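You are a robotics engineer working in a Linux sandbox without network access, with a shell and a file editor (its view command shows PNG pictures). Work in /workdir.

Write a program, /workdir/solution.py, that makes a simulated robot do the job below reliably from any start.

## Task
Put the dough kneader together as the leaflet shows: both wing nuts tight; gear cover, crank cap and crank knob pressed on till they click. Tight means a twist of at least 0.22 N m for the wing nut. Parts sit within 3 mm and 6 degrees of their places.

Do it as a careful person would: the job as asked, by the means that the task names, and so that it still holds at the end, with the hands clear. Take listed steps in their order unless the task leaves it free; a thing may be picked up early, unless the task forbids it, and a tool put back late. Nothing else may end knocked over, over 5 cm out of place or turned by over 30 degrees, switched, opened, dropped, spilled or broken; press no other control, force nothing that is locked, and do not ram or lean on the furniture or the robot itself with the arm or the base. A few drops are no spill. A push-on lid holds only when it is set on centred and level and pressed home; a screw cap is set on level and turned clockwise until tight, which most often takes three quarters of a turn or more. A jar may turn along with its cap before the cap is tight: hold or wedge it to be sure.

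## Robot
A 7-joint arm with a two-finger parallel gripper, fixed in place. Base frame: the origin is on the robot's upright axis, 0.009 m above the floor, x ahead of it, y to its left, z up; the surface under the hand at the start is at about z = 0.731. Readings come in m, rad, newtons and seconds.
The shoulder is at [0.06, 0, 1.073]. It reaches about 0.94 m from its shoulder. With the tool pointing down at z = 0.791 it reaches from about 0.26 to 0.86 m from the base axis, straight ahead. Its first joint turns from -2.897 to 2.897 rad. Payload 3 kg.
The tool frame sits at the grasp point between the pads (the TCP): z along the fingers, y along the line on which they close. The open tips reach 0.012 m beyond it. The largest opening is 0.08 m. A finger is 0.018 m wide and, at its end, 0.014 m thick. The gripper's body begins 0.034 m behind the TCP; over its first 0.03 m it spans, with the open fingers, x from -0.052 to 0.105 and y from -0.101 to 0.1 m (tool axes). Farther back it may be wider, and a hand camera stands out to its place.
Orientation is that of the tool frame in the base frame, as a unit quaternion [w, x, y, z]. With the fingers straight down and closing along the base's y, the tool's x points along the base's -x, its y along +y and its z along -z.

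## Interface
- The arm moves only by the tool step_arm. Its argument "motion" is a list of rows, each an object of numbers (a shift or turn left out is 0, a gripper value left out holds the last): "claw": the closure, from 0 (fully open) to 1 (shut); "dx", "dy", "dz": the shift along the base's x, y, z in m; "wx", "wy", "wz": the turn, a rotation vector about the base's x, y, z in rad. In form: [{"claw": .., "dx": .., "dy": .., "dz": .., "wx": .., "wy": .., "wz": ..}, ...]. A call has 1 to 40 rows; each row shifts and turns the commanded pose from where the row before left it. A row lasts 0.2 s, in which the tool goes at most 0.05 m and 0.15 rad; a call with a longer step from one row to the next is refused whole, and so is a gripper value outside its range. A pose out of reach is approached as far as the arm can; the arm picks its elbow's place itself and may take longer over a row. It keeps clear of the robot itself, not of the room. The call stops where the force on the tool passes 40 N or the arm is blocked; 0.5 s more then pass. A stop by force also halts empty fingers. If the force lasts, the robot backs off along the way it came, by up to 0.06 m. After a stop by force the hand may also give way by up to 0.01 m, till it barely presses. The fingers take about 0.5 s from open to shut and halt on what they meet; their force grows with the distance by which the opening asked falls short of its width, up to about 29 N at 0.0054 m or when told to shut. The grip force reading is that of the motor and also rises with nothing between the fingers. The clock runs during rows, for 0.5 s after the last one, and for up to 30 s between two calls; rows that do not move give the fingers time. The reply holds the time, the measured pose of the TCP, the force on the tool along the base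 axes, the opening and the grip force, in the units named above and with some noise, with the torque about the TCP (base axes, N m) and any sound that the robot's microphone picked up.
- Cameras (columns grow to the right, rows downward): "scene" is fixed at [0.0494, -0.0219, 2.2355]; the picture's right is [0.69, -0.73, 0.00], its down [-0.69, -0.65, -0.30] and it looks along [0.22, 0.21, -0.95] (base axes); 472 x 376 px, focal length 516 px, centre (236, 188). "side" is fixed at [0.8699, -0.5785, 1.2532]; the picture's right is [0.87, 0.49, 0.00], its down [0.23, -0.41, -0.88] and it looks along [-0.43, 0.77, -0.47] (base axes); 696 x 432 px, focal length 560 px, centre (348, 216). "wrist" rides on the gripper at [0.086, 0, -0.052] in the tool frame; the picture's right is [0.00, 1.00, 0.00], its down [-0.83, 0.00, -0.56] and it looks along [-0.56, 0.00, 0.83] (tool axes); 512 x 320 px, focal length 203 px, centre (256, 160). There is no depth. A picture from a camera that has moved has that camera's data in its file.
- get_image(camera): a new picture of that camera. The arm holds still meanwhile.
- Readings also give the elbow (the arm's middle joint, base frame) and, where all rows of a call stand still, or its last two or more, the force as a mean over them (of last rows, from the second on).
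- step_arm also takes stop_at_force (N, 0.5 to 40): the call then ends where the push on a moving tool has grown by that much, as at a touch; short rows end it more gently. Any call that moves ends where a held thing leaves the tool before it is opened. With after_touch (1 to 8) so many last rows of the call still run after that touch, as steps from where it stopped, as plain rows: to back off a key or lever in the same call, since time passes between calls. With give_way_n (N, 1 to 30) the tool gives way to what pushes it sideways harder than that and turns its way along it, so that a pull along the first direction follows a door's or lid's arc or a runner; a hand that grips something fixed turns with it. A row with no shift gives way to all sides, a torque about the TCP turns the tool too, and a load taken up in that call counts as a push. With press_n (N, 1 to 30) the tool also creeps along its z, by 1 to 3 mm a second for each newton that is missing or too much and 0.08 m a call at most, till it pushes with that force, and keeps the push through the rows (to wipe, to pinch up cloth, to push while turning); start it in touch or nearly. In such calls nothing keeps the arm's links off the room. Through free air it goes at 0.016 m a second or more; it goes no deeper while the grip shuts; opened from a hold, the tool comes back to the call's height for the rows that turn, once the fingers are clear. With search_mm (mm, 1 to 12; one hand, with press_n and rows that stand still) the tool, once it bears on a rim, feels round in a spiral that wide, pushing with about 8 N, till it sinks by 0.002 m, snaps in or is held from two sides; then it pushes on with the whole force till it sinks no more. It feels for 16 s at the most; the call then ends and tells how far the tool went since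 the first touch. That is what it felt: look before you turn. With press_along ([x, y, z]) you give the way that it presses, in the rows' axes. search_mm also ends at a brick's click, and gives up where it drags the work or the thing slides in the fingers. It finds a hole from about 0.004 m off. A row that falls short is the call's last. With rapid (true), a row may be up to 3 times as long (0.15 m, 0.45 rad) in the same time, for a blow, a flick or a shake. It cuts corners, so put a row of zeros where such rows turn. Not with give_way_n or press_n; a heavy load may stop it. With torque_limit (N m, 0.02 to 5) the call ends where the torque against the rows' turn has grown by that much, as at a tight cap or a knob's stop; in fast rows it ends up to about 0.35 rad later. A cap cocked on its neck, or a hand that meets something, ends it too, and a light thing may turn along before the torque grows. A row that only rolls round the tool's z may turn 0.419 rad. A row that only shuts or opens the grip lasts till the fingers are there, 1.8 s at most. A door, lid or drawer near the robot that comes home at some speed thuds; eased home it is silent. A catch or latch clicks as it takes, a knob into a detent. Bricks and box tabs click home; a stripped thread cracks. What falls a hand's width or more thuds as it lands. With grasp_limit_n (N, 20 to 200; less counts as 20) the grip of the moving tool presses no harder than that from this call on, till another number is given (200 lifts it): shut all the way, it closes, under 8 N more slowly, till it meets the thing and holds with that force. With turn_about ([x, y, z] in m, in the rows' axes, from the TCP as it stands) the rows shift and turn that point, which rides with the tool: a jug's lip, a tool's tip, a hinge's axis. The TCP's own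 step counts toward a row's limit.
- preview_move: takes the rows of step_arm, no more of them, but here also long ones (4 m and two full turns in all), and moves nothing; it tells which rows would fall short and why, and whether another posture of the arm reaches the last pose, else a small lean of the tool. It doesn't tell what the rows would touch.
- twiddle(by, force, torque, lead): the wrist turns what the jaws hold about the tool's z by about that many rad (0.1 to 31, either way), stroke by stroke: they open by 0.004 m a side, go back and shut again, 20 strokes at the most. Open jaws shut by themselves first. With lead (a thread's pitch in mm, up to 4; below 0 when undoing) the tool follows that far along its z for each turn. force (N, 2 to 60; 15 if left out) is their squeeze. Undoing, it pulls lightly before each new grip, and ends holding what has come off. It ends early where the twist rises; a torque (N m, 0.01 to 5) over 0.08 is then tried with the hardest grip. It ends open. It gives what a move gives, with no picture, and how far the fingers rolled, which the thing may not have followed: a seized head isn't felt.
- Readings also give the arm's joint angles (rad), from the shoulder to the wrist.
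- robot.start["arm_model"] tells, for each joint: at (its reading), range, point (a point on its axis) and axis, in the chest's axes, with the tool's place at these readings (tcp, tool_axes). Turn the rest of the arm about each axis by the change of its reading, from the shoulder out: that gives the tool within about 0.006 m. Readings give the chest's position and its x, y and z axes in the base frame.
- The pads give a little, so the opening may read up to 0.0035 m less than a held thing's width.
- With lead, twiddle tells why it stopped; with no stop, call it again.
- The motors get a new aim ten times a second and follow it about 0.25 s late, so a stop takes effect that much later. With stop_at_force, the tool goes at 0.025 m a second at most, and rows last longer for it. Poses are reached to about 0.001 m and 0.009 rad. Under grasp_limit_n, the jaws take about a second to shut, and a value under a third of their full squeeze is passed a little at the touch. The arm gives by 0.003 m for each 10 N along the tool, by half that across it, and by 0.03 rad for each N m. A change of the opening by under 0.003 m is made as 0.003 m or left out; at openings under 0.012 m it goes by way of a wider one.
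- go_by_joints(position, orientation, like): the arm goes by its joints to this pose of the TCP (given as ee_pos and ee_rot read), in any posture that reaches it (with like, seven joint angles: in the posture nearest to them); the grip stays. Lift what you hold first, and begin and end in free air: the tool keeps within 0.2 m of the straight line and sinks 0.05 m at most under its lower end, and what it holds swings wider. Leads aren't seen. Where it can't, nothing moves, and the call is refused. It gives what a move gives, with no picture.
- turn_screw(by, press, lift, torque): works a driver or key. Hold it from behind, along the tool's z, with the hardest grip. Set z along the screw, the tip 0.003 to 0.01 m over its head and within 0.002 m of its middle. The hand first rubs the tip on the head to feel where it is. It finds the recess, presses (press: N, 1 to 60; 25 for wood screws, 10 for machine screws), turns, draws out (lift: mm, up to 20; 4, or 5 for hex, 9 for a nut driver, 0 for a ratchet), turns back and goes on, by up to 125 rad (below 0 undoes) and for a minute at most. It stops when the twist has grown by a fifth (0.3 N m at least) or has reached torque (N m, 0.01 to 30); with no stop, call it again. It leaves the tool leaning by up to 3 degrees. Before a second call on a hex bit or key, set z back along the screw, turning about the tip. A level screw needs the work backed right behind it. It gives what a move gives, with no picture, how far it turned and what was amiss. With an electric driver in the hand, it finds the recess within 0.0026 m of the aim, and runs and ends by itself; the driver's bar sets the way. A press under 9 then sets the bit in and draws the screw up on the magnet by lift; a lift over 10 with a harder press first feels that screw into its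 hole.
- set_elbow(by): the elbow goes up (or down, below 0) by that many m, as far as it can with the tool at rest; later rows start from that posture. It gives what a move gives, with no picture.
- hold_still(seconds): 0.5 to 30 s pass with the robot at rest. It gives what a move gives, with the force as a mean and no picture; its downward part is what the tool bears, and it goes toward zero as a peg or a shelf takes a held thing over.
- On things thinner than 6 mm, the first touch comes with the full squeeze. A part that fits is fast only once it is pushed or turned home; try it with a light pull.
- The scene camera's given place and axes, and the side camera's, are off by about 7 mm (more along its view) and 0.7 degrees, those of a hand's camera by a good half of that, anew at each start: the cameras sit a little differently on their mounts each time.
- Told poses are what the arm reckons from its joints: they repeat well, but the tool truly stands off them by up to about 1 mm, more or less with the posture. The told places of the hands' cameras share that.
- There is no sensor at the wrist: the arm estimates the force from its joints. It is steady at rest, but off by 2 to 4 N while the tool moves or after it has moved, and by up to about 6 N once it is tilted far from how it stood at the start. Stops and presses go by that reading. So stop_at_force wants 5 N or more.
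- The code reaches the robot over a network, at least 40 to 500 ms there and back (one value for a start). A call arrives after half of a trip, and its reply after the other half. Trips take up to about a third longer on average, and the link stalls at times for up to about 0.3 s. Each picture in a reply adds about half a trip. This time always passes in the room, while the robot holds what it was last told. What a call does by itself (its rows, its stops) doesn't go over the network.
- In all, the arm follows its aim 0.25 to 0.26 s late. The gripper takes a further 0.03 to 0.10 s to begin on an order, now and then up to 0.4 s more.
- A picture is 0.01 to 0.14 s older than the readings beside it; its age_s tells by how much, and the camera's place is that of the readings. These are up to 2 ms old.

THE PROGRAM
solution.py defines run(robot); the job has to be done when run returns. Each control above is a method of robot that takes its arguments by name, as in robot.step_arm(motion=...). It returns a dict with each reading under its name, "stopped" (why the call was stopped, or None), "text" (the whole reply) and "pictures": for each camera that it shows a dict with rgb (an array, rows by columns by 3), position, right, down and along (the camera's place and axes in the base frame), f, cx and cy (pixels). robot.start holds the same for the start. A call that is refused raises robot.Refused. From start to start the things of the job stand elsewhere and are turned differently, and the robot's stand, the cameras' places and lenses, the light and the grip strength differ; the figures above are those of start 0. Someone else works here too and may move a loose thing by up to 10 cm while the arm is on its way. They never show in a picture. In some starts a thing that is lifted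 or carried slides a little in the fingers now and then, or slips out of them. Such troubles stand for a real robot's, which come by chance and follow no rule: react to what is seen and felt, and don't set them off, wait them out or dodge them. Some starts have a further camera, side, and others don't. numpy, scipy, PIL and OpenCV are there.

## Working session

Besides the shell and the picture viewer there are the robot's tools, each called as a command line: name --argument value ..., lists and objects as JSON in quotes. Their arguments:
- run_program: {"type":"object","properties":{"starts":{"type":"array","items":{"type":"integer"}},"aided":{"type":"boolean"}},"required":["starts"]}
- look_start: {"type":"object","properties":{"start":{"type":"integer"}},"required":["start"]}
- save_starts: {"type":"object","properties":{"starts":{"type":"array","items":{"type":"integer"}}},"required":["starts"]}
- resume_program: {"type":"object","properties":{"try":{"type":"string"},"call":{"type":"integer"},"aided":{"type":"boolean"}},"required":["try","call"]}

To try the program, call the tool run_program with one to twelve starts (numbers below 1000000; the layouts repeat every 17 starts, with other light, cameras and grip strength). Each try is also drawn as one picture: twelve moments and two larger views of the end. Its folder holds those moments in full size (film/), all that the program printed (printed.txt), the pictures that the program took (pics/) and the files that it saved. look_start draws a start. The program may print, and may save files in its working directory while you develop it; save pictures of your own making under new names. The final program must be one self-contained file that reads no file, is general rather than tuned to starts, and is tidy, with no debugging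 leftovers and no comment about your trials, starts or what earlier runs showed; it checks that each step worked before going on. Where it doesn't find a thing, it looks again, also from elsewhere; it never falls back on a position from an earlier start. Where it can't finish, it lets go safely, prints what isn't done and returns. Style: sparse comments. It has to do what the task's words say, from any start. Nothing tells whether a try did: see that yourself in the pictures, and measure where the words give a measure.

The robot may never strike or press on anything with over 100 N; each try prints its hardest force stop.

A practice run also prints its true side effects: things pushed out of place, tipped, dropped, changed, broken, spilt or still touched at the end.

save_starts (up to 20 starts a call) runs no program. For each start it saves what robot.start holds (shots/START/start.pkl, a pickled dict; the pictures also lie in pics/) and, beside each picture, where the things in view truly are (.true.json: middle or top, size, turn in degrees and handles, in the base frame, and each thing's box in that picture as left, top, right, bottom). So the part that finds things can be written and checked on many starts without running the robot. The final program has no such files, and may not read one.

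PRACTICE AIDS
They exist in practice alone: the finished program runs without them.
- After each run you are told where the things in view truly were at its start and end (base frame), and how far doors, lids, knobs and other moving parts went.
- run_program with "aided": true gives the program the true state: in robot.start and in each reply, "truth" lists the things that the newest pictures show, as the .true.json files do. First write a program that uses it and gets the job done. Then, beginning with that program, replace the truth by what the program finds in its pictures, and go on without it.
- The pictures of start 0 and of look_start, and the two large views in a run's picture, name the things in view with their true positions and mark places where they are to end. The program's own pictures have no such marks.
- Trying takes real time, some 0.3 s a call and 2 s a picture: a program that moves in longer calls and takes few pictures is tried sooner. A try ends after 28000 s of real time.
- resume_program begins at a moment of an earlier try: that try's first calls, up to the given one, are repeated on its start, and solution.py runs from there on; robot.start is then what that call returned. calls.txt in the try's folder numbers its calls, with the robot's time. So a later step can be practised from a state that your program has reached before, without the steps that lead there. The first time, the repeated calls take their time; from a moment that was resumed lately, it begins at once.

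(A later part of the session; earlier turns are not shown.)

```bash
cd /workdir && ls && wc -l src/*.py && cat build.sh && cat src/a_base.py src/b_shapes.py
```

```text
__pycache__
bak
build.sh
dev
pics
runs
shots
solution.py
src
start0
tmp
  114 src/a_base.py
  138 src/b_shapes.py
  142 src/c_parts.py
  175 src/d_vision.py
  242 src/e_find.py
  189 src/f_arm.py
  252 src/g_bench.py
  283 src/h_handle.py
  356 src/i_job.py
 1891 total
#!/bin/bash
cd /workdir; if [ -n "$1" ]; then cat src/*.py dev/harness.py "$@" > solution.py; else cat src/*.py > solution.py; fi; python3 -m py_compile solution.py && wc -l solution.py
"""Assembles the dough kneader, steering by the hand camera and by touch."""
import contextlib
import copy
import re

import cv2
import numpy as np
from scipy.ndimage import maximum_filter
from scipy.spatial import ConvexHull, cKDTree
from scipy.spatial.transform import Rotation

MM = 0.001
TURN = 2 * np.pi
UP = np.array([0.0, 0.0, 1.0])


# ---------------------------------------------------------------- poses

def vec(*values):
    return np.array(values, float)


def second(pair):
    return pair[1]


def norm(v):
    return np.linalg.norm(v, axis=-1)


def unit(v):
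    return v / np.maximum(norm(v), 1e-12)[..., None]


def wrap(angle, period=TURN):
    return (angle + period / 2) % period - period / 2


def heading(angle):
    return vec(np.cos(angle), np.sin(angle), 0)


def pose(place=(0, 0, 0), turn=(0, 0, 0)):
    T = np.eye(4)
    T[:3, :3] = Rotation.from_rotvec(turn).as_matrix()
    T[:3, 3] = place
    return T


def shift(x=0.0, y=0.0, z=0.0):
    return pose((x, y, z))


def spin(angle):
    return pose(turn=(0, 0, angle))


def inv(T):
    return np.linalg.inv(T)


def apply(T, points):
    return points @ T[:3, :3].T + T[:3, 3]


def turn_of(T):
    return Rotation.from_matrix(T[:3, :3]).as_rotvec()


def tilt_of(T):
    """The shortest turn that takes the vertical to the frame's z."""
    axis = np.cross(UP, T[:3, 2]) + (1e-9, 0, 0)
    return unit(axis) * np.arctan2(norm(axis), T[2, 2])


def yaw_of(T):
    level = pose(turn=-tilt_of(T)) @ T
    return np.arctan2(level[1, 0], level[0, 0])


def alike(a, b, distance, angle):
    return norm(a[:3, 3] - b[:3, 3]) < distance and norm(turn_of(inv(a) @ b)) < angle


def standing(place, yaw=0.0, tilt=(0, 0, 0)):
    return pose(place, tilt) @ spin(yaw)


# A "hand" frame is the tool frame turned over: z up the fingers, x away from the camera.
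FLIP = pose(turn=(0, np.pi, 0))
SHOULDER = vec(0.06, 0, 1.073)
MOUNT = np.array([[0, 0.82685, 0.56243, -0.0864],
                  [1, 0, 0, 0.0017],
                  [0, 0.56243, -0.82685, 0.0537],
                  [0, 0, 0, 1]])


def bearing(place):
    return np.arctan2(place[1] - SHOULDER[1], place[0] - SHOULDER[0])


def radius(place):
    return norm(place[:2] - SHOULDER[:2])


def leaning(place, yaw, lean):
    """A hand whose fingers point ahead by the angle lean."""
    return standing(place, yaw) @ pose(turn=(0, -lean, 0))


def viewing(target, yaw, lean, distance):
    return leaning(target, yaw, lean) @ pose(-MOUNT[:3, 3] - MOUNT[:3, 2] * distance)


# ---------------------------------------------------------------- shapes (given in mm)

def polygon(r, sides, phase=0.0):
    angles = phase + np.arange(sides) * TURN / sides
    return r * np.c_[np.cos(angles), np.sin(angles)]


def hexagon(flats):
    return polygon(flats / np.sqrt(3), 6, np.pi / 6)


def rectangle(x0, x1, half):
    return np.array([(x0, -half), (x1, -half), (x1, half), (x0, half)], float)


def cog(count, flank, phase=0.0):
    tooth = [complex(r, -w) for r, w in flank] + [complex(r, w) for r, w in flank[::-1]]
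    rim = np.outer(np.exp(1j * (phase + np.arange(count) * TURN / count)), tooth).ravel()
    return np.c_[rim.real, rim.imag]


def at_height(outline, z):
    return np.c_[outline, np.full(len(outline), z)]


class Shape:
    """Edge points, round walls and hiding faces of a rigid thing."""

    def __init__(self, step):
        self.step = step * MM
        self.points, self.tangents = np.zeros((0, 3)), np.zeros((0, 3))
        self.walls, self.faces = np.zeros((0, 5)), np.zeros((0, 3, 3))
        self.cloud = np.zeros((0, 3))

    def _between(self, a, b, step):
        count = max(1, int(round(norm(b - a) / step)))
        return a + np.outer((np.arange(count) + 0.5) / count, b - a)

    def _edge(self, a, b):
        points = self._between(a, b, self.step)
        self.points = np.r_[self.points, points]
        self.tangents = np.r_[self.tangents, np.tile(unit(b - a), (len(points), 1))]

    def _skin(self, rings, capped=True):
        for low, high in zip(rings, rings[1:]):
            self.cloud = np.vstack([self.cloud] + [self._between(a, b, 4 * MM) for a, b in zip(low, high)])
        for ring in rings:
            self.cloud = np.vstack([self.cloud, ring] + [self._between(a, b, 4 * MM) for a, b in
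                                                         zip(ring, np.roll(ring, -1, 0)) if norm(b - a) > 5 * MM])
        if capped:
            rings = [rings[0] * 0 + rings[0].mean(0)] + rings + [rings[-1] * 0 + rings[-1].mean(0)]
        for a, d in zip(rings, rings[1:]):
            b, c = np.roll(a, -1, 0), np.roll(d, -1, 0)
            self.faces = np.r_[self.faces, np.stack([a, b, c], 1), np.stack([a, c, d], 1)]
        normals = np.cross(self.faces[:, 1] - self.faces[:, 0], self.faces[:, 2] - self.faces[:, 0])
        solid = norm(normals) > 1e-9
        self.faces, self.normals = self.faces[solid], unit(normals[solid])
        self.bounds = np.array([self.cloud.min(0), self.cloud.max(0)])

    def every(self, step):
        self.step = step * MM
        return self

    def line(self, ring):
        for a, b in zip(ring * MM, np.roll(ring * MM, -1, 0)):
            self._edge(a, b)
        return self

    def circle(self, r, z, x=0.0):
        count = max(14, int(TURN * r * MM / self.step))
        return self.line(at_height(polygon(r / np.cos(np.pi / count), count) + (x, 0), z))

    def socket(self, z):
        return self.line(at_height(hexagon(10.3), z))

    def lathe(self, *profile, x=0.0, sides=16):
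        """Profile points are (r, z); a third entry marks a bend that shows no edge."""
        for r, z, *smooth in profile:
            if not smooth:
                self.circle(r, z, x)
        corners = np.array([p[:2] for p in profile]) * MM
        for a, b in zip(corners, corners[1:]):
            if b[1] > a[1]:
                rz = self._between(a, b, self.step)
                slope = (b[0] - a[0]) / (b[1] - a[1])
                self.walls = np.r_[self.walls, [(x * MM, 0, z, r, slope) for r, z in rz]]
        self._skin([at_height(polygon(r, sides) + (x * MM, 0), z) for r, z in corners])
        return self

    def loft(self, *rings):
        for ring in rings:
            self.line(ring)
        rings = [ring * MM for ring in rings]
        ways = unit(np.roll(rings[0], -1, 0) - rings[0])
        for k in np.flatnonzero((ways * np.roll(ways, 1, 0)).sum(1) < 0.7):
            for low, high in zip(rings, rings[1:]):
                self._edge(low[k], high[k])
        self._skin(rings)
        return self

    def prism(self, outline, z0, z1):
        return self.loft(at_height(outline, z0), at_height(outline, z1))

    def fin(self, outline, thickness, start=(0, 0), angle=0.0):
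        """An upright plate; its outline is (distance from start, z)."""
        T = standing((*start, 0), angle)
        return self.loft(*[apply(T, np.array([(x, y, z) for x, z in outline]))
                           for y in (thickness / 2, -thickness / 2)])

    def hides(self, points, eye):
        rays = (points - eye).astype(np.float32)
        spans = (self.bounds - eye)[:, None] / (rays + 1e-9)
        if not (spans.min(0).max(1) < np.minimum(spans.max(0).min(1), 1)).any():
            return np.zeros(len(points), bool)
        faces = self.faces[((self.faces[:, 0] - eye) * self.normals).sum(1) < -1e-5] - eye
        blend = np.linalg.inv(faces).astype(np.float32)
        a, b, c = (rays @ blend[:, :, k].T for k in range(3))
        behind = a + b + c > 1 + (0.4 * MM / norm(rays))[:, None]
        return (behind & (np.minimum(np.minimum(a, b), c) > -1e-4)).any(1)

    def edges(self, eye, most):
        """Points and tangents of the edges and outlines seen from eye."""
        way = eye - self.walls[:, :3]
        r, slope = self.walls[:, 3], self.walls[:, 4]
        cosine = (r + slope * way[:, 2]) / np.maximum(norm(way[:, :2]), 1e-6)
        has = abs(cosine) < 1
        points, tangents = [self.points], [self.tangents]
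        for side in (-1, 1):
            angle = np.arctan2(way[has, 1], way[has, 0]) + side * np.arccos(cosine[has])
            out = np.c_[np.cos(angle), np.sin(angle), 0 * angle]
            points.append(self.walls[has, :3] + out * r[has, None])
            tangents.append(unit(out * slope[has, None] + UP))
        stride = 1 + sum(map(len, points)) // most
        points, tangents = np.vstack(points)[::stride], np.vstack(tangents)[::stride]
        seen = ~self.hides(points, eye)
        return points[seen], tangents[seen]
```

```bash
cd /workdir && cat src/c_parts.py && cat src/f_arm.py
```

```text
POST_X, PIN_X, ROD_X, DRIPPER_X, CRANK_ARM = 120, 33, -56, 76, 64
DECK = 20
BRIDGE_TOP = 133
POST_TOP = 142.6


def post_shape(shape, x):
    return shape.lathe((4, DECK), (4, 129), (4, POST_TOP - 2), (3, POST_TOP), x=x)


def base_shape():
    quarter = np.array([(139.7, 39.7), (137, 47.5), (130.5, 54), (66, 82), (55, 84.7)])
    half = np.r_[quarter, quarter[::-1] * (-1, 1)]
    shape = Shape(3).prism(np.r_[half, -half], 4, DECK - 0.7)
    shape.lathe((62.4, DECK), (62.4, 24.3), (56.4, 24.3), (56.4, DECK), sides=32)
    return post_shape(post_shape(shape, POST_X), -POST_X)


def bridge_shape():
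    shape = Shape(2.5).prism(rectangle(-135, 135, 29), 0, 8).lathe((3.9, 8), (3.9, 28), (3, 29.5), x=PIN_X)
    for x, r in ((-POST_X, 4.6), (ROD_X, 4.5), (0, 10), (DRIPPER_X, 6), (POST_X, 4.6)):
        shape.circle(r, 8, x).circle(r, 0, x)
    return shape


def bowl_shape():
    wall = (55, 0), (55, 6, 0), (66, 6, 0), (70.2, 11), (84.7, 90.4), (82.2, 90.4), (68.8, 9.8)
    return Shape(2).lathe(*wall, sides=40).lathe((3.7, 9.8), (3.7, 27.5, 0), (2.4, 29))


def shaft_shape():
    rings = [at_height(hexagon(flats), z) for flats, z in ((10, 24), (10, 127), (7.4, 130))]
    return Shape(1).lathe((11, 0), (11, 24)).circle(4.2, 0).loft(*rings)


def blade_shape():
    shape = Shape(1.2).lathe((11, 20.5), (11, 49.5)).socket(49.5).socket(20.5)
    for angle in np.arange(3) * TURN / 3 - 0.015:
        shape.fin([(11, 0.3), (35.3, 0.3), (35.3, 28.3), (11, 28.3)], 4, angle=angle)
        shape.fin([(0, 0.3), (21, 0.3), (23.8, 3), (23.8, 19), (21, 21.8), (0, 28.3)], 4,
                  35.3 * heading(angle)[:2], angle + 0.49)
    return shape


def nut_shape():
    shape = Shape(0.7).lathe((7.9, 0), (7.9, 9.8)).circle(4.3, 9.8).circle(4.3, 0)
    for angle in (0, np.pi):
        shape.fin([(7.5, 1), (14, 4.7), (17.8, 12.5), (17.5, 15.8), (13.8, 17.9), (10.7, 17.3), (7.5, 11.2)], 3.7,
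                  angle=angle)
    return shape


def gear_shape():
    shape = Shape(2.5).prism(cog(22, [(19.7, 1.8), (22, 1.3), (24, 0.5)]), 0, 8)
    return shape.every(0.6).lathe((11, 8), (11, 18)).socket(18).socket(0)


def pinion_shape():
    shape = Shape(1.4).prism(cog(10, [(7.5, 1.2), (10, 1.3), (12, 0.5)], TURN / 20), 8, 16).every(0.7)
    shape.lathe((7.4, 0), (7.4, 8, 0)).lathe((7.4, 16, 0), (7.4, 35.4)).circle(4.2, 0)
    return shape.prism(hexagon(10), 36, 47.2).lathe((3.5, 49), (3.5, 56), (2.7, 57))


def cover_shape():
    inner, outer = rectangle(-27, 48.4, 26.3), rectangle(-29.6, 51, 28.9)
    shape = Shape(1.5).loft(at_height(inner, 29), at_height(inner, 0), at_height(outer, 0), at_height(outer, 31.5))
    return shape.circle(8, 31.5, PIN_X).circle(8, 29, PIN_X)


def crank_shape():
    shape = Shape(0.9).lathe((11, 0), (11, 13)).socket(13).socket(0).prism(rectangle(8, CRANK_ARM, 7), 0, 8)
    return shape.lathe((7.5, 0), (7.5, 8), (4, 8), (4, 26), (3, 27), x=CRANK_ARM)


SHAPES = dict(
    base=base_shape(), post=post_shape(Shape(1), 0), bridge=bridge_shape(), bowl=bowl_shape(), shaft=shaft_shape(),
    blade=blade_shape(), nut=nut_shape(), gear=gear_shape(), pinion=pinion_shape(), crank=crank_shape(),
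    sleeve=Shape(1.2).lathe((9.9, 0), (9.9, 105)).circle(4.5, 105).circle(4.5, 0),
    washer=Shape(0.6).lathe((8, 0), (8, 1.6)).circle(4.3, 1.6).circle(4.3, 0),
    bush=Shape(0.8).lathe((9.5, 0), (9.7, 8), (13, 8), (13, 16)).circle(6, 16).circle(6, 0),
    cover=cover_shape(),
    dripper=Shape(1).lathe((3.4, 0), (4.4, 4, 0), (4.4, 17.5), (17, 17.5), (17.5, 44), (16.3, 44), (16, 19, 0), sides=24),
    rod=Shape(1).lathe((4, 0), (4, 65.5), (9, 65.5), (9, 79), (7, 81)),
    knob=Shape(1).lathe((9.5, 0), (9.9, 8.3, 0), (12.8, 19.3, 0), (13, 28.2, 0), (9, 33.9)).circle(4.2, 0),
    cap=Shape(0.7).lathe((9, 0), (9, 8.5), (6, 12)).circle(3.7, 0),
)
HEXES = dict(gear=Shape(0.4).prism(hexagon(10.3), 17.9, 18), pinion=Shape(0.5).prism(hexagon(10), 36, 47.2))


def resting_poses(shape, period, two_faced):
    """The ways in which the shape can lie on a table, upright first."""
    planes, centre = ConvexHull(shape.cloud).equations, shape.cloud.mean(0)
    feet = centre - planes[:, :3] * (planes @ np.r_[centre, 1])[:, None]
    stable = (feet @ planes[:, :3].T + planes[:, 3]).max(1) < 0.2 * MM
    heights = norm(feet - centre)
    stable &= heights < 3.2 * heights.min()
    rests = [np.eye(4)]
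    for up in -planes[stable, :3]:
        side = wrap(np.arctan2(up[1], up[0]), period) if period > 1.5 else 0
        up = heading(side) * norm(up[:2]) + UP * (abs(up[2]) if two_faced else up[2])
        if all(norm(rest[2, :3] - up) > 0.25 for rest in rests):
            T = pose(turn=heading(side - np.pi / 2) * np.arccos(np.clip(up[2], -1, 1)))
            rests.append(shift(z=-apply(T, shape.cloud)[:, 2].min()) @ T)
    return rests


class Kind:
    """period: the turn that leaves it alike (0 if round). spots: balls (x, z, r) that show its tint.
    typical: the share of its edges that pictures show."""

    def __init__(self, name, tint, typical, period, spots, floors=(0, 8)):
        self.name, self.shape, self.tint, self.period, self.typical = name, SHAPES[name], tint, period, typical
        self.spots = np.array([(x, 0, z) for x, z, _ in spots]) * MM
        self.blob = np.mean([r for _, _, r in spots]) * MM
        self.middle = self.spots.mean(0)
        self.floors = np.array(floors) * MM
        self.size = norm(self.shape.cloud - self.middle).max()
        self.span = norm((self.shape.cloud - self.middle)[:, :2]).max()
        self.rests = resting_poses(self.shape, period, name in ("sleeve", "washer"))


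KINDS = {kind.name: kind for kind in (
    Kind("base", "red", 0.68, np.pi, [(0, 19, 80)], (-30, -20, -10, 0, 10, 20, 30)),
    Kind("bridge", "white", 0.78, TURN, [(0, 8, 28)], (0, 8, 20)),
    Kind("bowl", "steel", 0.64, 0, [(0, 80, 70)]),
    Kind("cover", "red", 0.75, TURN, [(11, 20, 26)]),
    Kind("sleeve", "black", 0.74, 0, [(0, 20, 8), (0, 60, 8), (0, 95, 8)]),
    Kind("dripper", "blue", 0.78, 0, [(0, 32, 14)], (0, 8, 16)),
    Kind("blade", "white", 0.63, TURN / 3, [(0, 36, 11)]),
    Kind("crank", "white", 0.63, TURN, [(32, 6, 7)]),
    Kind("gear", "white", 0.48, TURN / 22, [(0, 8, 20)]),
    Kind("knob", "black", 0.69, 0, [(0, 22, 11)]),
    Kind("bush", "brass", 0.74, 0, [(0, 12, 11)]),
    Kind("cap", "red", 0.72, 0, [(0, 7, 7)]),
    Kind("nut", "brass", 0.54, np.pi, [(0, 8, 8)]),
    Kind("rod", "black", 0.55, 0, [(0, 73, 7)]),
    Kind("shaft", "steel", 0.61, TURN / 6, [(0, 22, 8), (0, 60, 5), (0, 95, 5), (0, 126, 5)]),
    Kind("pinion", "steel", 0.41, TURN / 10, [(0, 14, 10), (0, 40, 6)]),
    Kind("washer", "steel", 0.7, 0, [(0, 1, 7)], (0, 8, 16)),
)}




# ---------------------------------------------------------------- the arm

ROLLS = (-1.85, 3.45)
STROKE = (3.3, -1.65)
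BODY = MM * np.array([((-36, -102, 34), (36, 102, 110)), ((-106, -46, 34), (53, 46, 110)),
                      ((-62, -62, 110), (62, 62, 300))])
FOREARM = MM * np.array([(0, 0, 55), (0, 85, 48), (-50, 80, 45), (-100, 70, 45), (-150, 50, 50), (-200, 25, 55),
                         (-270, 0, 60)])


class Trouble(Exception):
    """A step did not go as planned."""


class Lost(Trouble):
    """Trying again will not help."""


def roll_of(T):
    """The hand's yaw against the arm's bearing, on the side that the last joint can take."""
    return 0.785 + wrap(yaw_of(T) - bearing(T[:3, 3]) - 0.785)


def wrist_of(T):
    """About where the forearm ends."""
    flange = apply(T, UP * 0.207)
    ahead = unit(flange - SHOULDER)
    return flange - 0.088 * unit(ahead - T[:3, 2] * (ahead @ T[:3, 2]))


def overreach(T):
    """How much too far, or below 0 too near, the hand is."""
    distance = norm(wrist_of(T) - SHOULDER)
    return distance - np.clip(distance, 0.22, 0.7175)


def in_reach(T):
    return ROLLS[0] < roll_of(T) < ROLLS[1] and not overreach(T)


def reachable(T):
    """T, moved along the arm's bearing as far as need be."""
    for _ in range(8):
        if overreach(T):
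            T = pose(-1.1 * overreach(T) * heading(bearing(T[:3, 3]))) @ T
    return T


def hand_boxes(opening):
    return np.r_[finger_boxes(opening), BODY]


def lowest(T, boxes):
    return T[2, 3] + (boxes * T[2, :3]).min(1).sum(1).min()


def room(points, T, boxes):
    """The gap between the points and the boxes of a hand at T."""
    local = apply(inv(T), points[norm(points[:, :2] - T[:2, 3]) < 0.3])
    local = local[((local > boxes[:, 0].min(0) - 0.04) & (local < boxes[:, 1].max(0) + 0.04)).all(1)]
    gaps = np.maximum(boxes[:, None, 0] - local, local - boxes[:, None, 1])
    return (norm(np.maximum(gaps, 0)) + np.minimum(gaps.max(2), 0)).min(initial=0.04)


def forearm_room(points, T):
    """About the gap between the points and the forearm, which bulges to the left near the wrist."""
    wrist = wrist_of(T)
    span = norm(wrist - SHOULDER)
    bend = np.arccos(np.clip((0.393 ** 2 + span ** 2 - 0.327 ** 2) / (2 * 0.393 * span), -1, 1))
    pitch = np.arcsin((SHOULDER - wrist)[2] / span) + bend - 0.21
    balls = apply(leaning(wrist, bearing(wrist), -pitch), at_height(FOREARM[:, :2], 0))
    return (norm(points[points[:, 2] > balls[:, 2].min() - 0.08, None] - balls) - FOREARM[:, 2]).min(initial=0.02)


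def at_level(T, z):
    return shift(z=z - T[2, 3]) @ T


def straight(start, end, stride, turn=0.12):
    way, axis = end[:3, 3] - start[:3, 3], turn_of(inv(start) @ end)
    count = int(np.ceil(max(norm(way) / stride, norm(axis) / turn, 1)))
    return [pose(way * part) @ start @ pose(turn=axis * part) for part in np.arange(1, count + 1) / count]


def swing(start, end, stride, turn):
    """A path round the robot's upright axis."""
    a, b = (np.r_[radius(T[:3, 3]), bearing(T[:3, 3]), T[2, 3], bearing(T[:3, 3]) + roll_of(T), tilt_of(T)]
            for T in (start, end))
    way = b - a
    count = int(np.ceil(max(norm(way[:3] * (1, max(a[0], b[0]), 1)) / stride, norm(way[3:]) / turn, 1)))
    return [standing(SHOULDER * (1, 1, 0) + c[0] * heading(c[1]) + UP * c[2], c[3], c[4:])
            for c in a + np.outer(np.arange(1, count + 1) / count, way)]


class Arm:
    """hand is where the hand is, aim where it was told to be."""

    def __init__(self, robot):
        self.robot, self.seat = robot, np.eye(4)
        self.loaded = self.clicked = self.popped = False
        self.read(robot.start)
        self.aim = self.hand

    def read(self, reply):
        self.reply, self.text, self.stopped = reply, reply.get("text", ""), reply.get("stopped")
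        self.hand = pose(reply["ee_pos"], Rotation.from_quat(np.roll(reply["ee_rot"], -1)).as_rotvec()) @ FLIP
        self.force, self.torque, self.width = vec(*reply["ft_force"]), vec(*reply["ft_torque"]), reply["grip_width"]
        self.clicked |= bool(re.search("heard:.*(snap|click)", self.text))
        self.popped |= bool(re.search("heard:.*pop", self.text))

    def rows(self, path):
        """The rows for a path, in round numbers, and the pose at which they end."""
        rows, T = [], self.aim
        for goal in path:
            way, turn = np.round(goal[:3, 3] - T[:3, 3], 4), np.round(turn_of(goal @ inv(T)), 3)
            T = pose(T[:3, 3] + way, turn) @ pose(turn=turn_of(T))
            rows.append(dict(zip(("dx", "dy", "dz", "wx", "wy", "wz"), map(float, np.r_[way, turn]))))
        return rows, T

    def follow(self, path, opening=None, **options):
        """Runs along the poses; False if the arm stopped on the way."""
        scale = 3 if options.get("rapid") else 1
        path = [T for ends in zip([self.aim] + path, path) for T in straight(*ends, 0.049 * scale, 0.147 * scale)]
        for first in range(0, len(path), 40):
            leg = [self.aim] + path[first:first + 40]
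            rows, self.aim = self.rows(leg[1:])
            if opening is not None:
                rows[0]["claw"] = float(np.clip(1 - opening / 0.08, 0, 1))
            self.read(self.robot.step_arm(motion=rows, **options))
            if self.stopped and "line" not in self.stopped:
                self.aim = self.hand
            elif self.stopped or "press_n" in options:
                z = self.hand[2, 3] - max(self.force[2], 0) * 0.3 * MM
                if self.stopped:
                    self.aim = min(leg, key=lambda T: norm((T - at_level(self.hand, z))[:3, 3]))
                self.aim = at_level(self.aim, z)
            if not alike(self.aim, self.hand, 6 * MM, 0.04):
                self.aim = self.hand
            if self.loaded and self.width < 1 * MM:
                self.loaded = False
                raise Trouble("the part slipped out of the fingers")
            if self.stopped:
                return False
        return True

    def trust(self, share):
        """In free air, takes part of the hand's miss as an error of the aim."""
        miss = inv(self.aim) @ self.hand
        self.aim = self.aim @ pose(share * miss[:3, 3], share * turn_of(miss))

    def line(self, T, stride=0.012, **options):
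        return self.follow(straight(self.aim, T, stride) + [T], **options)

    def rise(self, height, stride=0.012, **options):
        return self.line(shift(z=height) @ self.aim, stride, **options)

    def withdraw(self, distance):
        """Backs away along the fingers."""
        T = reachable(self.aim @ shift(z=distance))
        return any(self.line(T, stride * MM) for stride in (8, 3, 3))

    def settle(self, T, points=np.zeros((1, 3)), tolerance=0.3 * MM):
        """Brings the hand to T so that these points of it are closely in place."""
        for _ in range(5):
            if not self.follow(straight(self.aim, shift(z=2 * MM) @ T, 4 * MM) + [T] * 3, stop_at_force=12):
                return False
            self.trust(0.6)
            if norm((apply(self.hand, points) - apply(T, points))[:, :2]).max() < tolerance:
                break
        return True

    def jaws(self, opening, **options):
        self.follow([self.aim], opening, **options)

    def press(self, force, rows=6):
        self.follow([self.aim] * rows, press_n=force, press_along=[0, 0, -1])

    def raise_elbow(self):
        aside = (vec(*self.reply["elbow"]) - SHOULDER) @ heading(bearing(wrist_of(self.hand)) + np.pi / 2)
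        if abs(aside) > 0.04:
            self.read(self.robot.set_elbow(by=0.3))
            self.aim = self.hand

    def look(self):
        view = View(self.robot.get_image(camera="wrist")["pictures"]["wrist"], self.seat, self.width)
        self.hand = view.hand
        return view
```

```bash
cd /workdir && cat src/g_bench.py
```

```text
# ---------------------------------------------------------------- finding the things

SURE, LIKELY = 0.88, 0.72
SURVEY = ((0, .1), (-.2, .12), (-.42, .1), (-.48, -.1), (-.3, -.16), (-.12, -.16), (.06, -.16), (.24, -.16),
          (.45, -.15), (.52, .04), (.32, 0), (.16, .02), (.22, .27), (.42, .25))


class Thing:
    def __init__(self, kind):
        self.kind, self.T, self.merit = kind, None, 0
        self.fitted = self.fallen = False
        self.leads, self.not_at, self.misses, self.set_downs = [], [], [], 0

    @property
    def middle(self):
        return apply(self.T, self.kind.middle)

    @property
    def cloud(self):
        return apply(self.T, self.kind.shape.cloud)

    @property
    def top(self):
        return vec(*self.middle[:2], self.cloud[:, 2].max())


def overview(place, height=0.3):
    r = radius(place)
    out = r - np.clip(r - 0.05, 0.25, 0.61)
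    return viewing(place, bearing(place), np.arctan2(out, height) - 0.597, np.hypot(out, height))


def thinned(points):
    points = points[np.argsort(-points[:, 2])]
    cells = np.floor(points / (3 * MM, 3 * MM, 30 * MM)) @ (1e6, 1e2, 1)
    return points[np.unique(cells, return_index=True)[1]]


class Bench:
    """Knows where the things are and moves the hand between them."""

    def __init__(self, robot):
        self.arm = Arm(robot)
        self.things = [Thing(kind) for kind in KINDS.values()
                       for _ in range(2 if kind.name in ("sleeve", "nut", "washer") else 1)]
        self.base, self.held = self.things[0], None
        self.hold = self.pinch = np.eye(4)
        self.felt, self.doubted = np.zeros((0, 3)), np.zeros(3)
        self.table = self.stations = self.ground = None

    def part(self, name, fitted=True):
        return next((thing for thing in self.things
                     if thing.kind.name == name and (thing.fitted == fitted or thing is self.base)), None)

    def lying(self, *but):
        return [thing for thing in self.things if thing.T is not None and thing is not self.held and thing not in but]

    def obstacles(self, *but):
        return thinned(np.vstack([self.felt, self.ground.fence] + [thing.cloud for thing in self.lying(*but)]))

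    def skyline(self):
        return max(thing.top[2] for thing in self.lying())

    def seeing(self, views, *things):
        """The views, told what may hide these things in them."""
        for view in views:
            view.covers = [(other.kind.shape, other.T) for other in self.lying(*things)]
            if self.held and self.held not in things:
                view.covers.append((self.held.kind.shape, view.hand @ self.hold))
        return views

    def bulk(self, opening=None):
        """Boxes round the hand and what it holds."""
        boxes = np.r_[hand_boxes(self.arm.width), finger_boxes(opening or self.arm.width)]
        if self.held:
            load = apply(self.hold, self.held.kind.shape.cloud)
            boxes = np.r_[boxes, [(load.min(0), load.max(0))]]
        return boxes

    def travel(self, T, opening=None):
        """Goes up as far as need be, across and down to T."""
        arm, points, boxes = self.arm, self.obstacles(), self.bulk(opening)
        far = norm((T - arm.aim)[:2, 3]) > 0.12
        floor = 0.02 + (self.skyline() if far else self.table)
        for top in max(arm.aim[2, 3], T[2, 3]) + np.arange(0, 0.4, 0.01):
            ends = reachable(at_level(arm.aim, top)), reachable(at_level(T, top))
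            if min(lowest(end, boxes) for end in ends) > floor and all(
                    room(points, hand, boxes) > 0.015 for hand in swing(*ends, 0.025, 0.2)):
                break
        stride, turn = (0.035, 0.13) if self.held else (0.06, 0.3)
        near = reachable(at_level(T, min(top, T[2, 3] + 0.04)))
        path = straight(arm.aim, ends[0], 0.03) + [ends[0]] + swing(*ends, stride, turn) + [ends[1]]
        path += straight(ends[1], near, 0.025) + straight(near, T, 0.01) + [T] * 2
        done = arm.follow(list(map(reachable, path)), opening, rapid=not self.held)
        if not done:
            log('   travel stopped', extra(arm), show(inv(T) @ arm.hand), arm.reply['joint angles'])
        if not done and not alike(arm.hand, T, 0.01, 0.05):
            raise Trouble("the arm was stopped on its way")
        arm.trust(0.3)

    def look_from(self, T):
        """A picture from well above the things."""
        self.arm.follow(swing(self.arm.aim, T, 0.08, 0.33) + [T] * 3, 0.08, rapid=True)
        self.arm.raise_elbow()
        return self.arm.look()

    def circle(self, place):
        """Close pictures from three sides of a place."""
        arm, points, views = self.arm, self.obstacles(), []
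        opening = None if self.held else 0.08
        rolls = (-1.2, 0, 1.2) if radius(place) > 0.81 else (-1.3, 0.8, 2.9)
        for roll in rolls[::1 if roll_of(arm.aim) < rolls[1] else -1]:
            for rise in np.arange(0.04, 0.3, 0.01):
                hand = reachable(standing(place + UP * rise, bearing(place) + roll))
                if room(points, hand, self.bulk(opening)) > 0.02 and hand[2, 3] > self.table + 0.07:
                    break
            self.travel(hand, opening)
            views.append(arm.look())
        arm.raise_elbow()
        return views

    def plausible(self, thing, T):
        """Whether the thing can lie at T: on something, and not inside another thing."""
        cloud, middle = apply(T, thing.kind.shape.cloud[::3]), apply(T, thing.kind.middle)
        buried = max((other.kind.shape.hides(apply(inv(other.T), cloud), apply(inv(other.T), middle + UP)).mean()
                      for other in self.lying(thing)), default=0)
        highest = 0.2 if thing.fallen and norm((middle - self.base.middle)[:2]) < 0.15 else 0.026
        return (-8 * MM < cloud[:, 2].min() - self.table < highest and buried < 0.9
                and not self.ground.at(self.ground.foreign, middle))

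    def places(self, thing, views, rest):
        """Where the thing's tint shows: on the table, the base or, after a fall, the bridge."""
        grids, bridge = [self.ground.grid], self.part("bridge")
        if thing.fallen:
            grids += [level_grid(self.base.T @ shift(z=z * MM), (-0.15, 0.15), (-half, half), Ground.CELL)
                      for z, half in [(DECK, 0.09)] + [(BRIDGE_TOP, 0.04)] * bool(bridge)]
        places, merits = map(np.concatenate, zip(*[likely_places(thing.kind, views, grid, rest) for grid in grids]))
        return [place for place in places[np.argsort(-merits)] if not self.ground.at(self.ground.foreign, place)
                and all(norm((place - other)[:2]) > 0.02 for other in thing.not_at)]

    def search(self, thing, views):
        """The poses in which the views may show the thing, with their merits, best first."""
        kind, leads = thing.kind, []
        self.seeing(views, thing)
        for rests, tries in ((kind.rests[:1], 30), (kind.rests[1:], 5)):
            for place in self.places(thing, views, rests[0])[:tries] if rests else []:
                if leads and leads[0][1] > SURE:
                    break
                T, merit = max((identify(kind, place, views, rest) for rest in rests), key=second)
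                if merit > 0.5 and self.plausible(thing, T):
                    leads = sorted(leads + [(T, merit)], key=second, reverse=True)
        return leads[:3]

    def look_over(self, places):
        """Pictures from above of these places on the table."""
        height = max(0.3, self.skyline() - self.table + 0.15)
        self.arm.line(reachable(at_level(self.arm.aim, max(self.arm.aim[2, 3], self.table + height - 0.1))), 0.03)
        return [self.look_from(overview(place, height)) for place in places]

    def survey(self):
        """Finds the base, the seat of the camera and then all the parts."""
        arm, base = self.arm, self.base
        views = [View(picture, np.eye(4), 0.08 if name == "wrist" else None)
                 for name, picture in arm.robot.start["pictures"].items()]
        grid = level_grid(shift(z=0.74), (-0.3, 0.95), (-0.9, 0.9), 0.01)
        for place in likely_places(base.kind, views, grid)[0][:3]:
            views = [self.look_from(viewing(place, bearing(place) + roll, lean, 0.36))
                     for roll, lean in ((-1.5, -0.1), (0, -0.2), (1.5, -0.1), (3, -0.3))]
            place = [*likely_places(base.kind, views, grid)[0], place][0]
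            base.T, base.merit = identify(base.kind, place, views, np.eye(4))
            log('base', show(base.T), base.merit)
            if base.merit > 0.5:
                break
        else:
            raise Trouble("the base is nowhere to be seen")
        facing = bearing(place) - np.pi / 2
        base.T = standing(base.T[:3, 3], facing + wrap(yaw_of(base.T) - facing, np.pi))
        self.table = base.T[2, 3]
        self.stations = apply(base.T, at_height(SURVEY, 0))
        self.take_stock(views + self.look_over(self.stations))
        for thing in self.things:
            if thing.merit < SURE:
                with contextlib.suppress(Trouble):
                    self.locate(thing)

    def take_stock(self, views):
        base = self.base
        base.T = calibrate(self.arm.seat, base.kind.shape, base.T, views)
        self.table, self.ground = base.T[2, 3], Ground(base.T)
        for thing in self.things[1:]:
            (thing.T, thing.merit), *thing.leads = self.search(thing, views) or [(None, 0)]
            log(thing.kind.name, thing.T is not None and show(inv(base.T) @ thing.T), '%.2f' % thing.merit)
            if thing.kind.name == "cover":
                self.ground.chart(self.seeing(views))

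    def examine(self, thing, views):
        """The thing's pose and merit in close views of the place where it should be."""
        kind = thing.kind
        self.seeing(views, thing)
        T, merit = refine(kind, thing.T, views, 6)
        log('  closeup', kind.name, show(inv(thing.T) @ T), '%.2f' % merit)
        if merit < SURE or T[2, 2] < 0.99 or thing.fallen:
            place = vec(*thing.middle[:2], max(self.table, thing.cloud[:, 2].min() - 8 * MM))
            tries = [(T, merit)] + [identify(kind, place, views, rest) for rest in kind.rests]
            enough = min(max(tries, key=second)[1], 0.8)
            T, merit = max(tries, key=lambda found: (found[1] >= enough, evidence(kind, found[0], views)))
            log('  rescan', kind.name, show(inv(self.base.T) @ T), '%.2f' % merit, np.array([m for _, m in tries]))
        T = levelled(kind, T, views)
        return keyed(kind, T, views) if kind.name in HEXES else T, merit

    def confirm(self, thing):
        """Whether close pictures show the thing about where it is thought to be."""
        for _ in range(2):
            T, thing.merit = self.examine(thing, self.circle(thing.top))
            if thing.merit < LIKELY or not self.plausible(thing, T):
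                break
            moved = norm(apply(T, thing.kind.middle) - thing.middle)
            self.move(thing, T)
            if moved < 0.015:
                return True
        return False

    def locate(self, thing):
        """Looks closely at a thing, and further and further round if it has gone."""
        rounds = [self.stations + 0.02 * k * heading(2 * k) for k in (1, 2, 3)]
        leads, thing.leads = thing.leads, []
        if thing.T is not None:
            leads = [(thing.T, thing.merit)] * bool(thing.merit) + leads
            rounds.insert(0, at_height(thing.middle[:2] + polygon(0.09, 4, bearing(thing.middle)), self.table))
        while leads or rounds:
            if leads:
                self.move(thing, leads.pop(0)[0])
                if self.confirm(thing):
                    return
                thing.not_at += [thing.middle] * (len(rounds) < 3)
            else:
                leads = self.search(thing, self.look_over(rounds.pop(0)))
                log('  searched', thing.kind.name, [(show(inv(self.base.T) @ T), '%.2f' % m) for T, m in leads])
        thing.not_at = []
        raise Lost(f"the {thing.kind.name} is nowhere to be seen")

    def move(self, thing, T):
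        """Notes a new pose; what is fitted moves with the base."""
        if thing is self.base:
            T = standing(T[:3, 3], yaw_of(thing.T) + wrap(yaw_of(T) - yaw_of(thing.T), np.pi))
            self.table = T[2, 3]
            for part in self.things:
                if part.fitted:
                    part.T = T @ inv(thing.T) @ part.T
        thing.T = T
```

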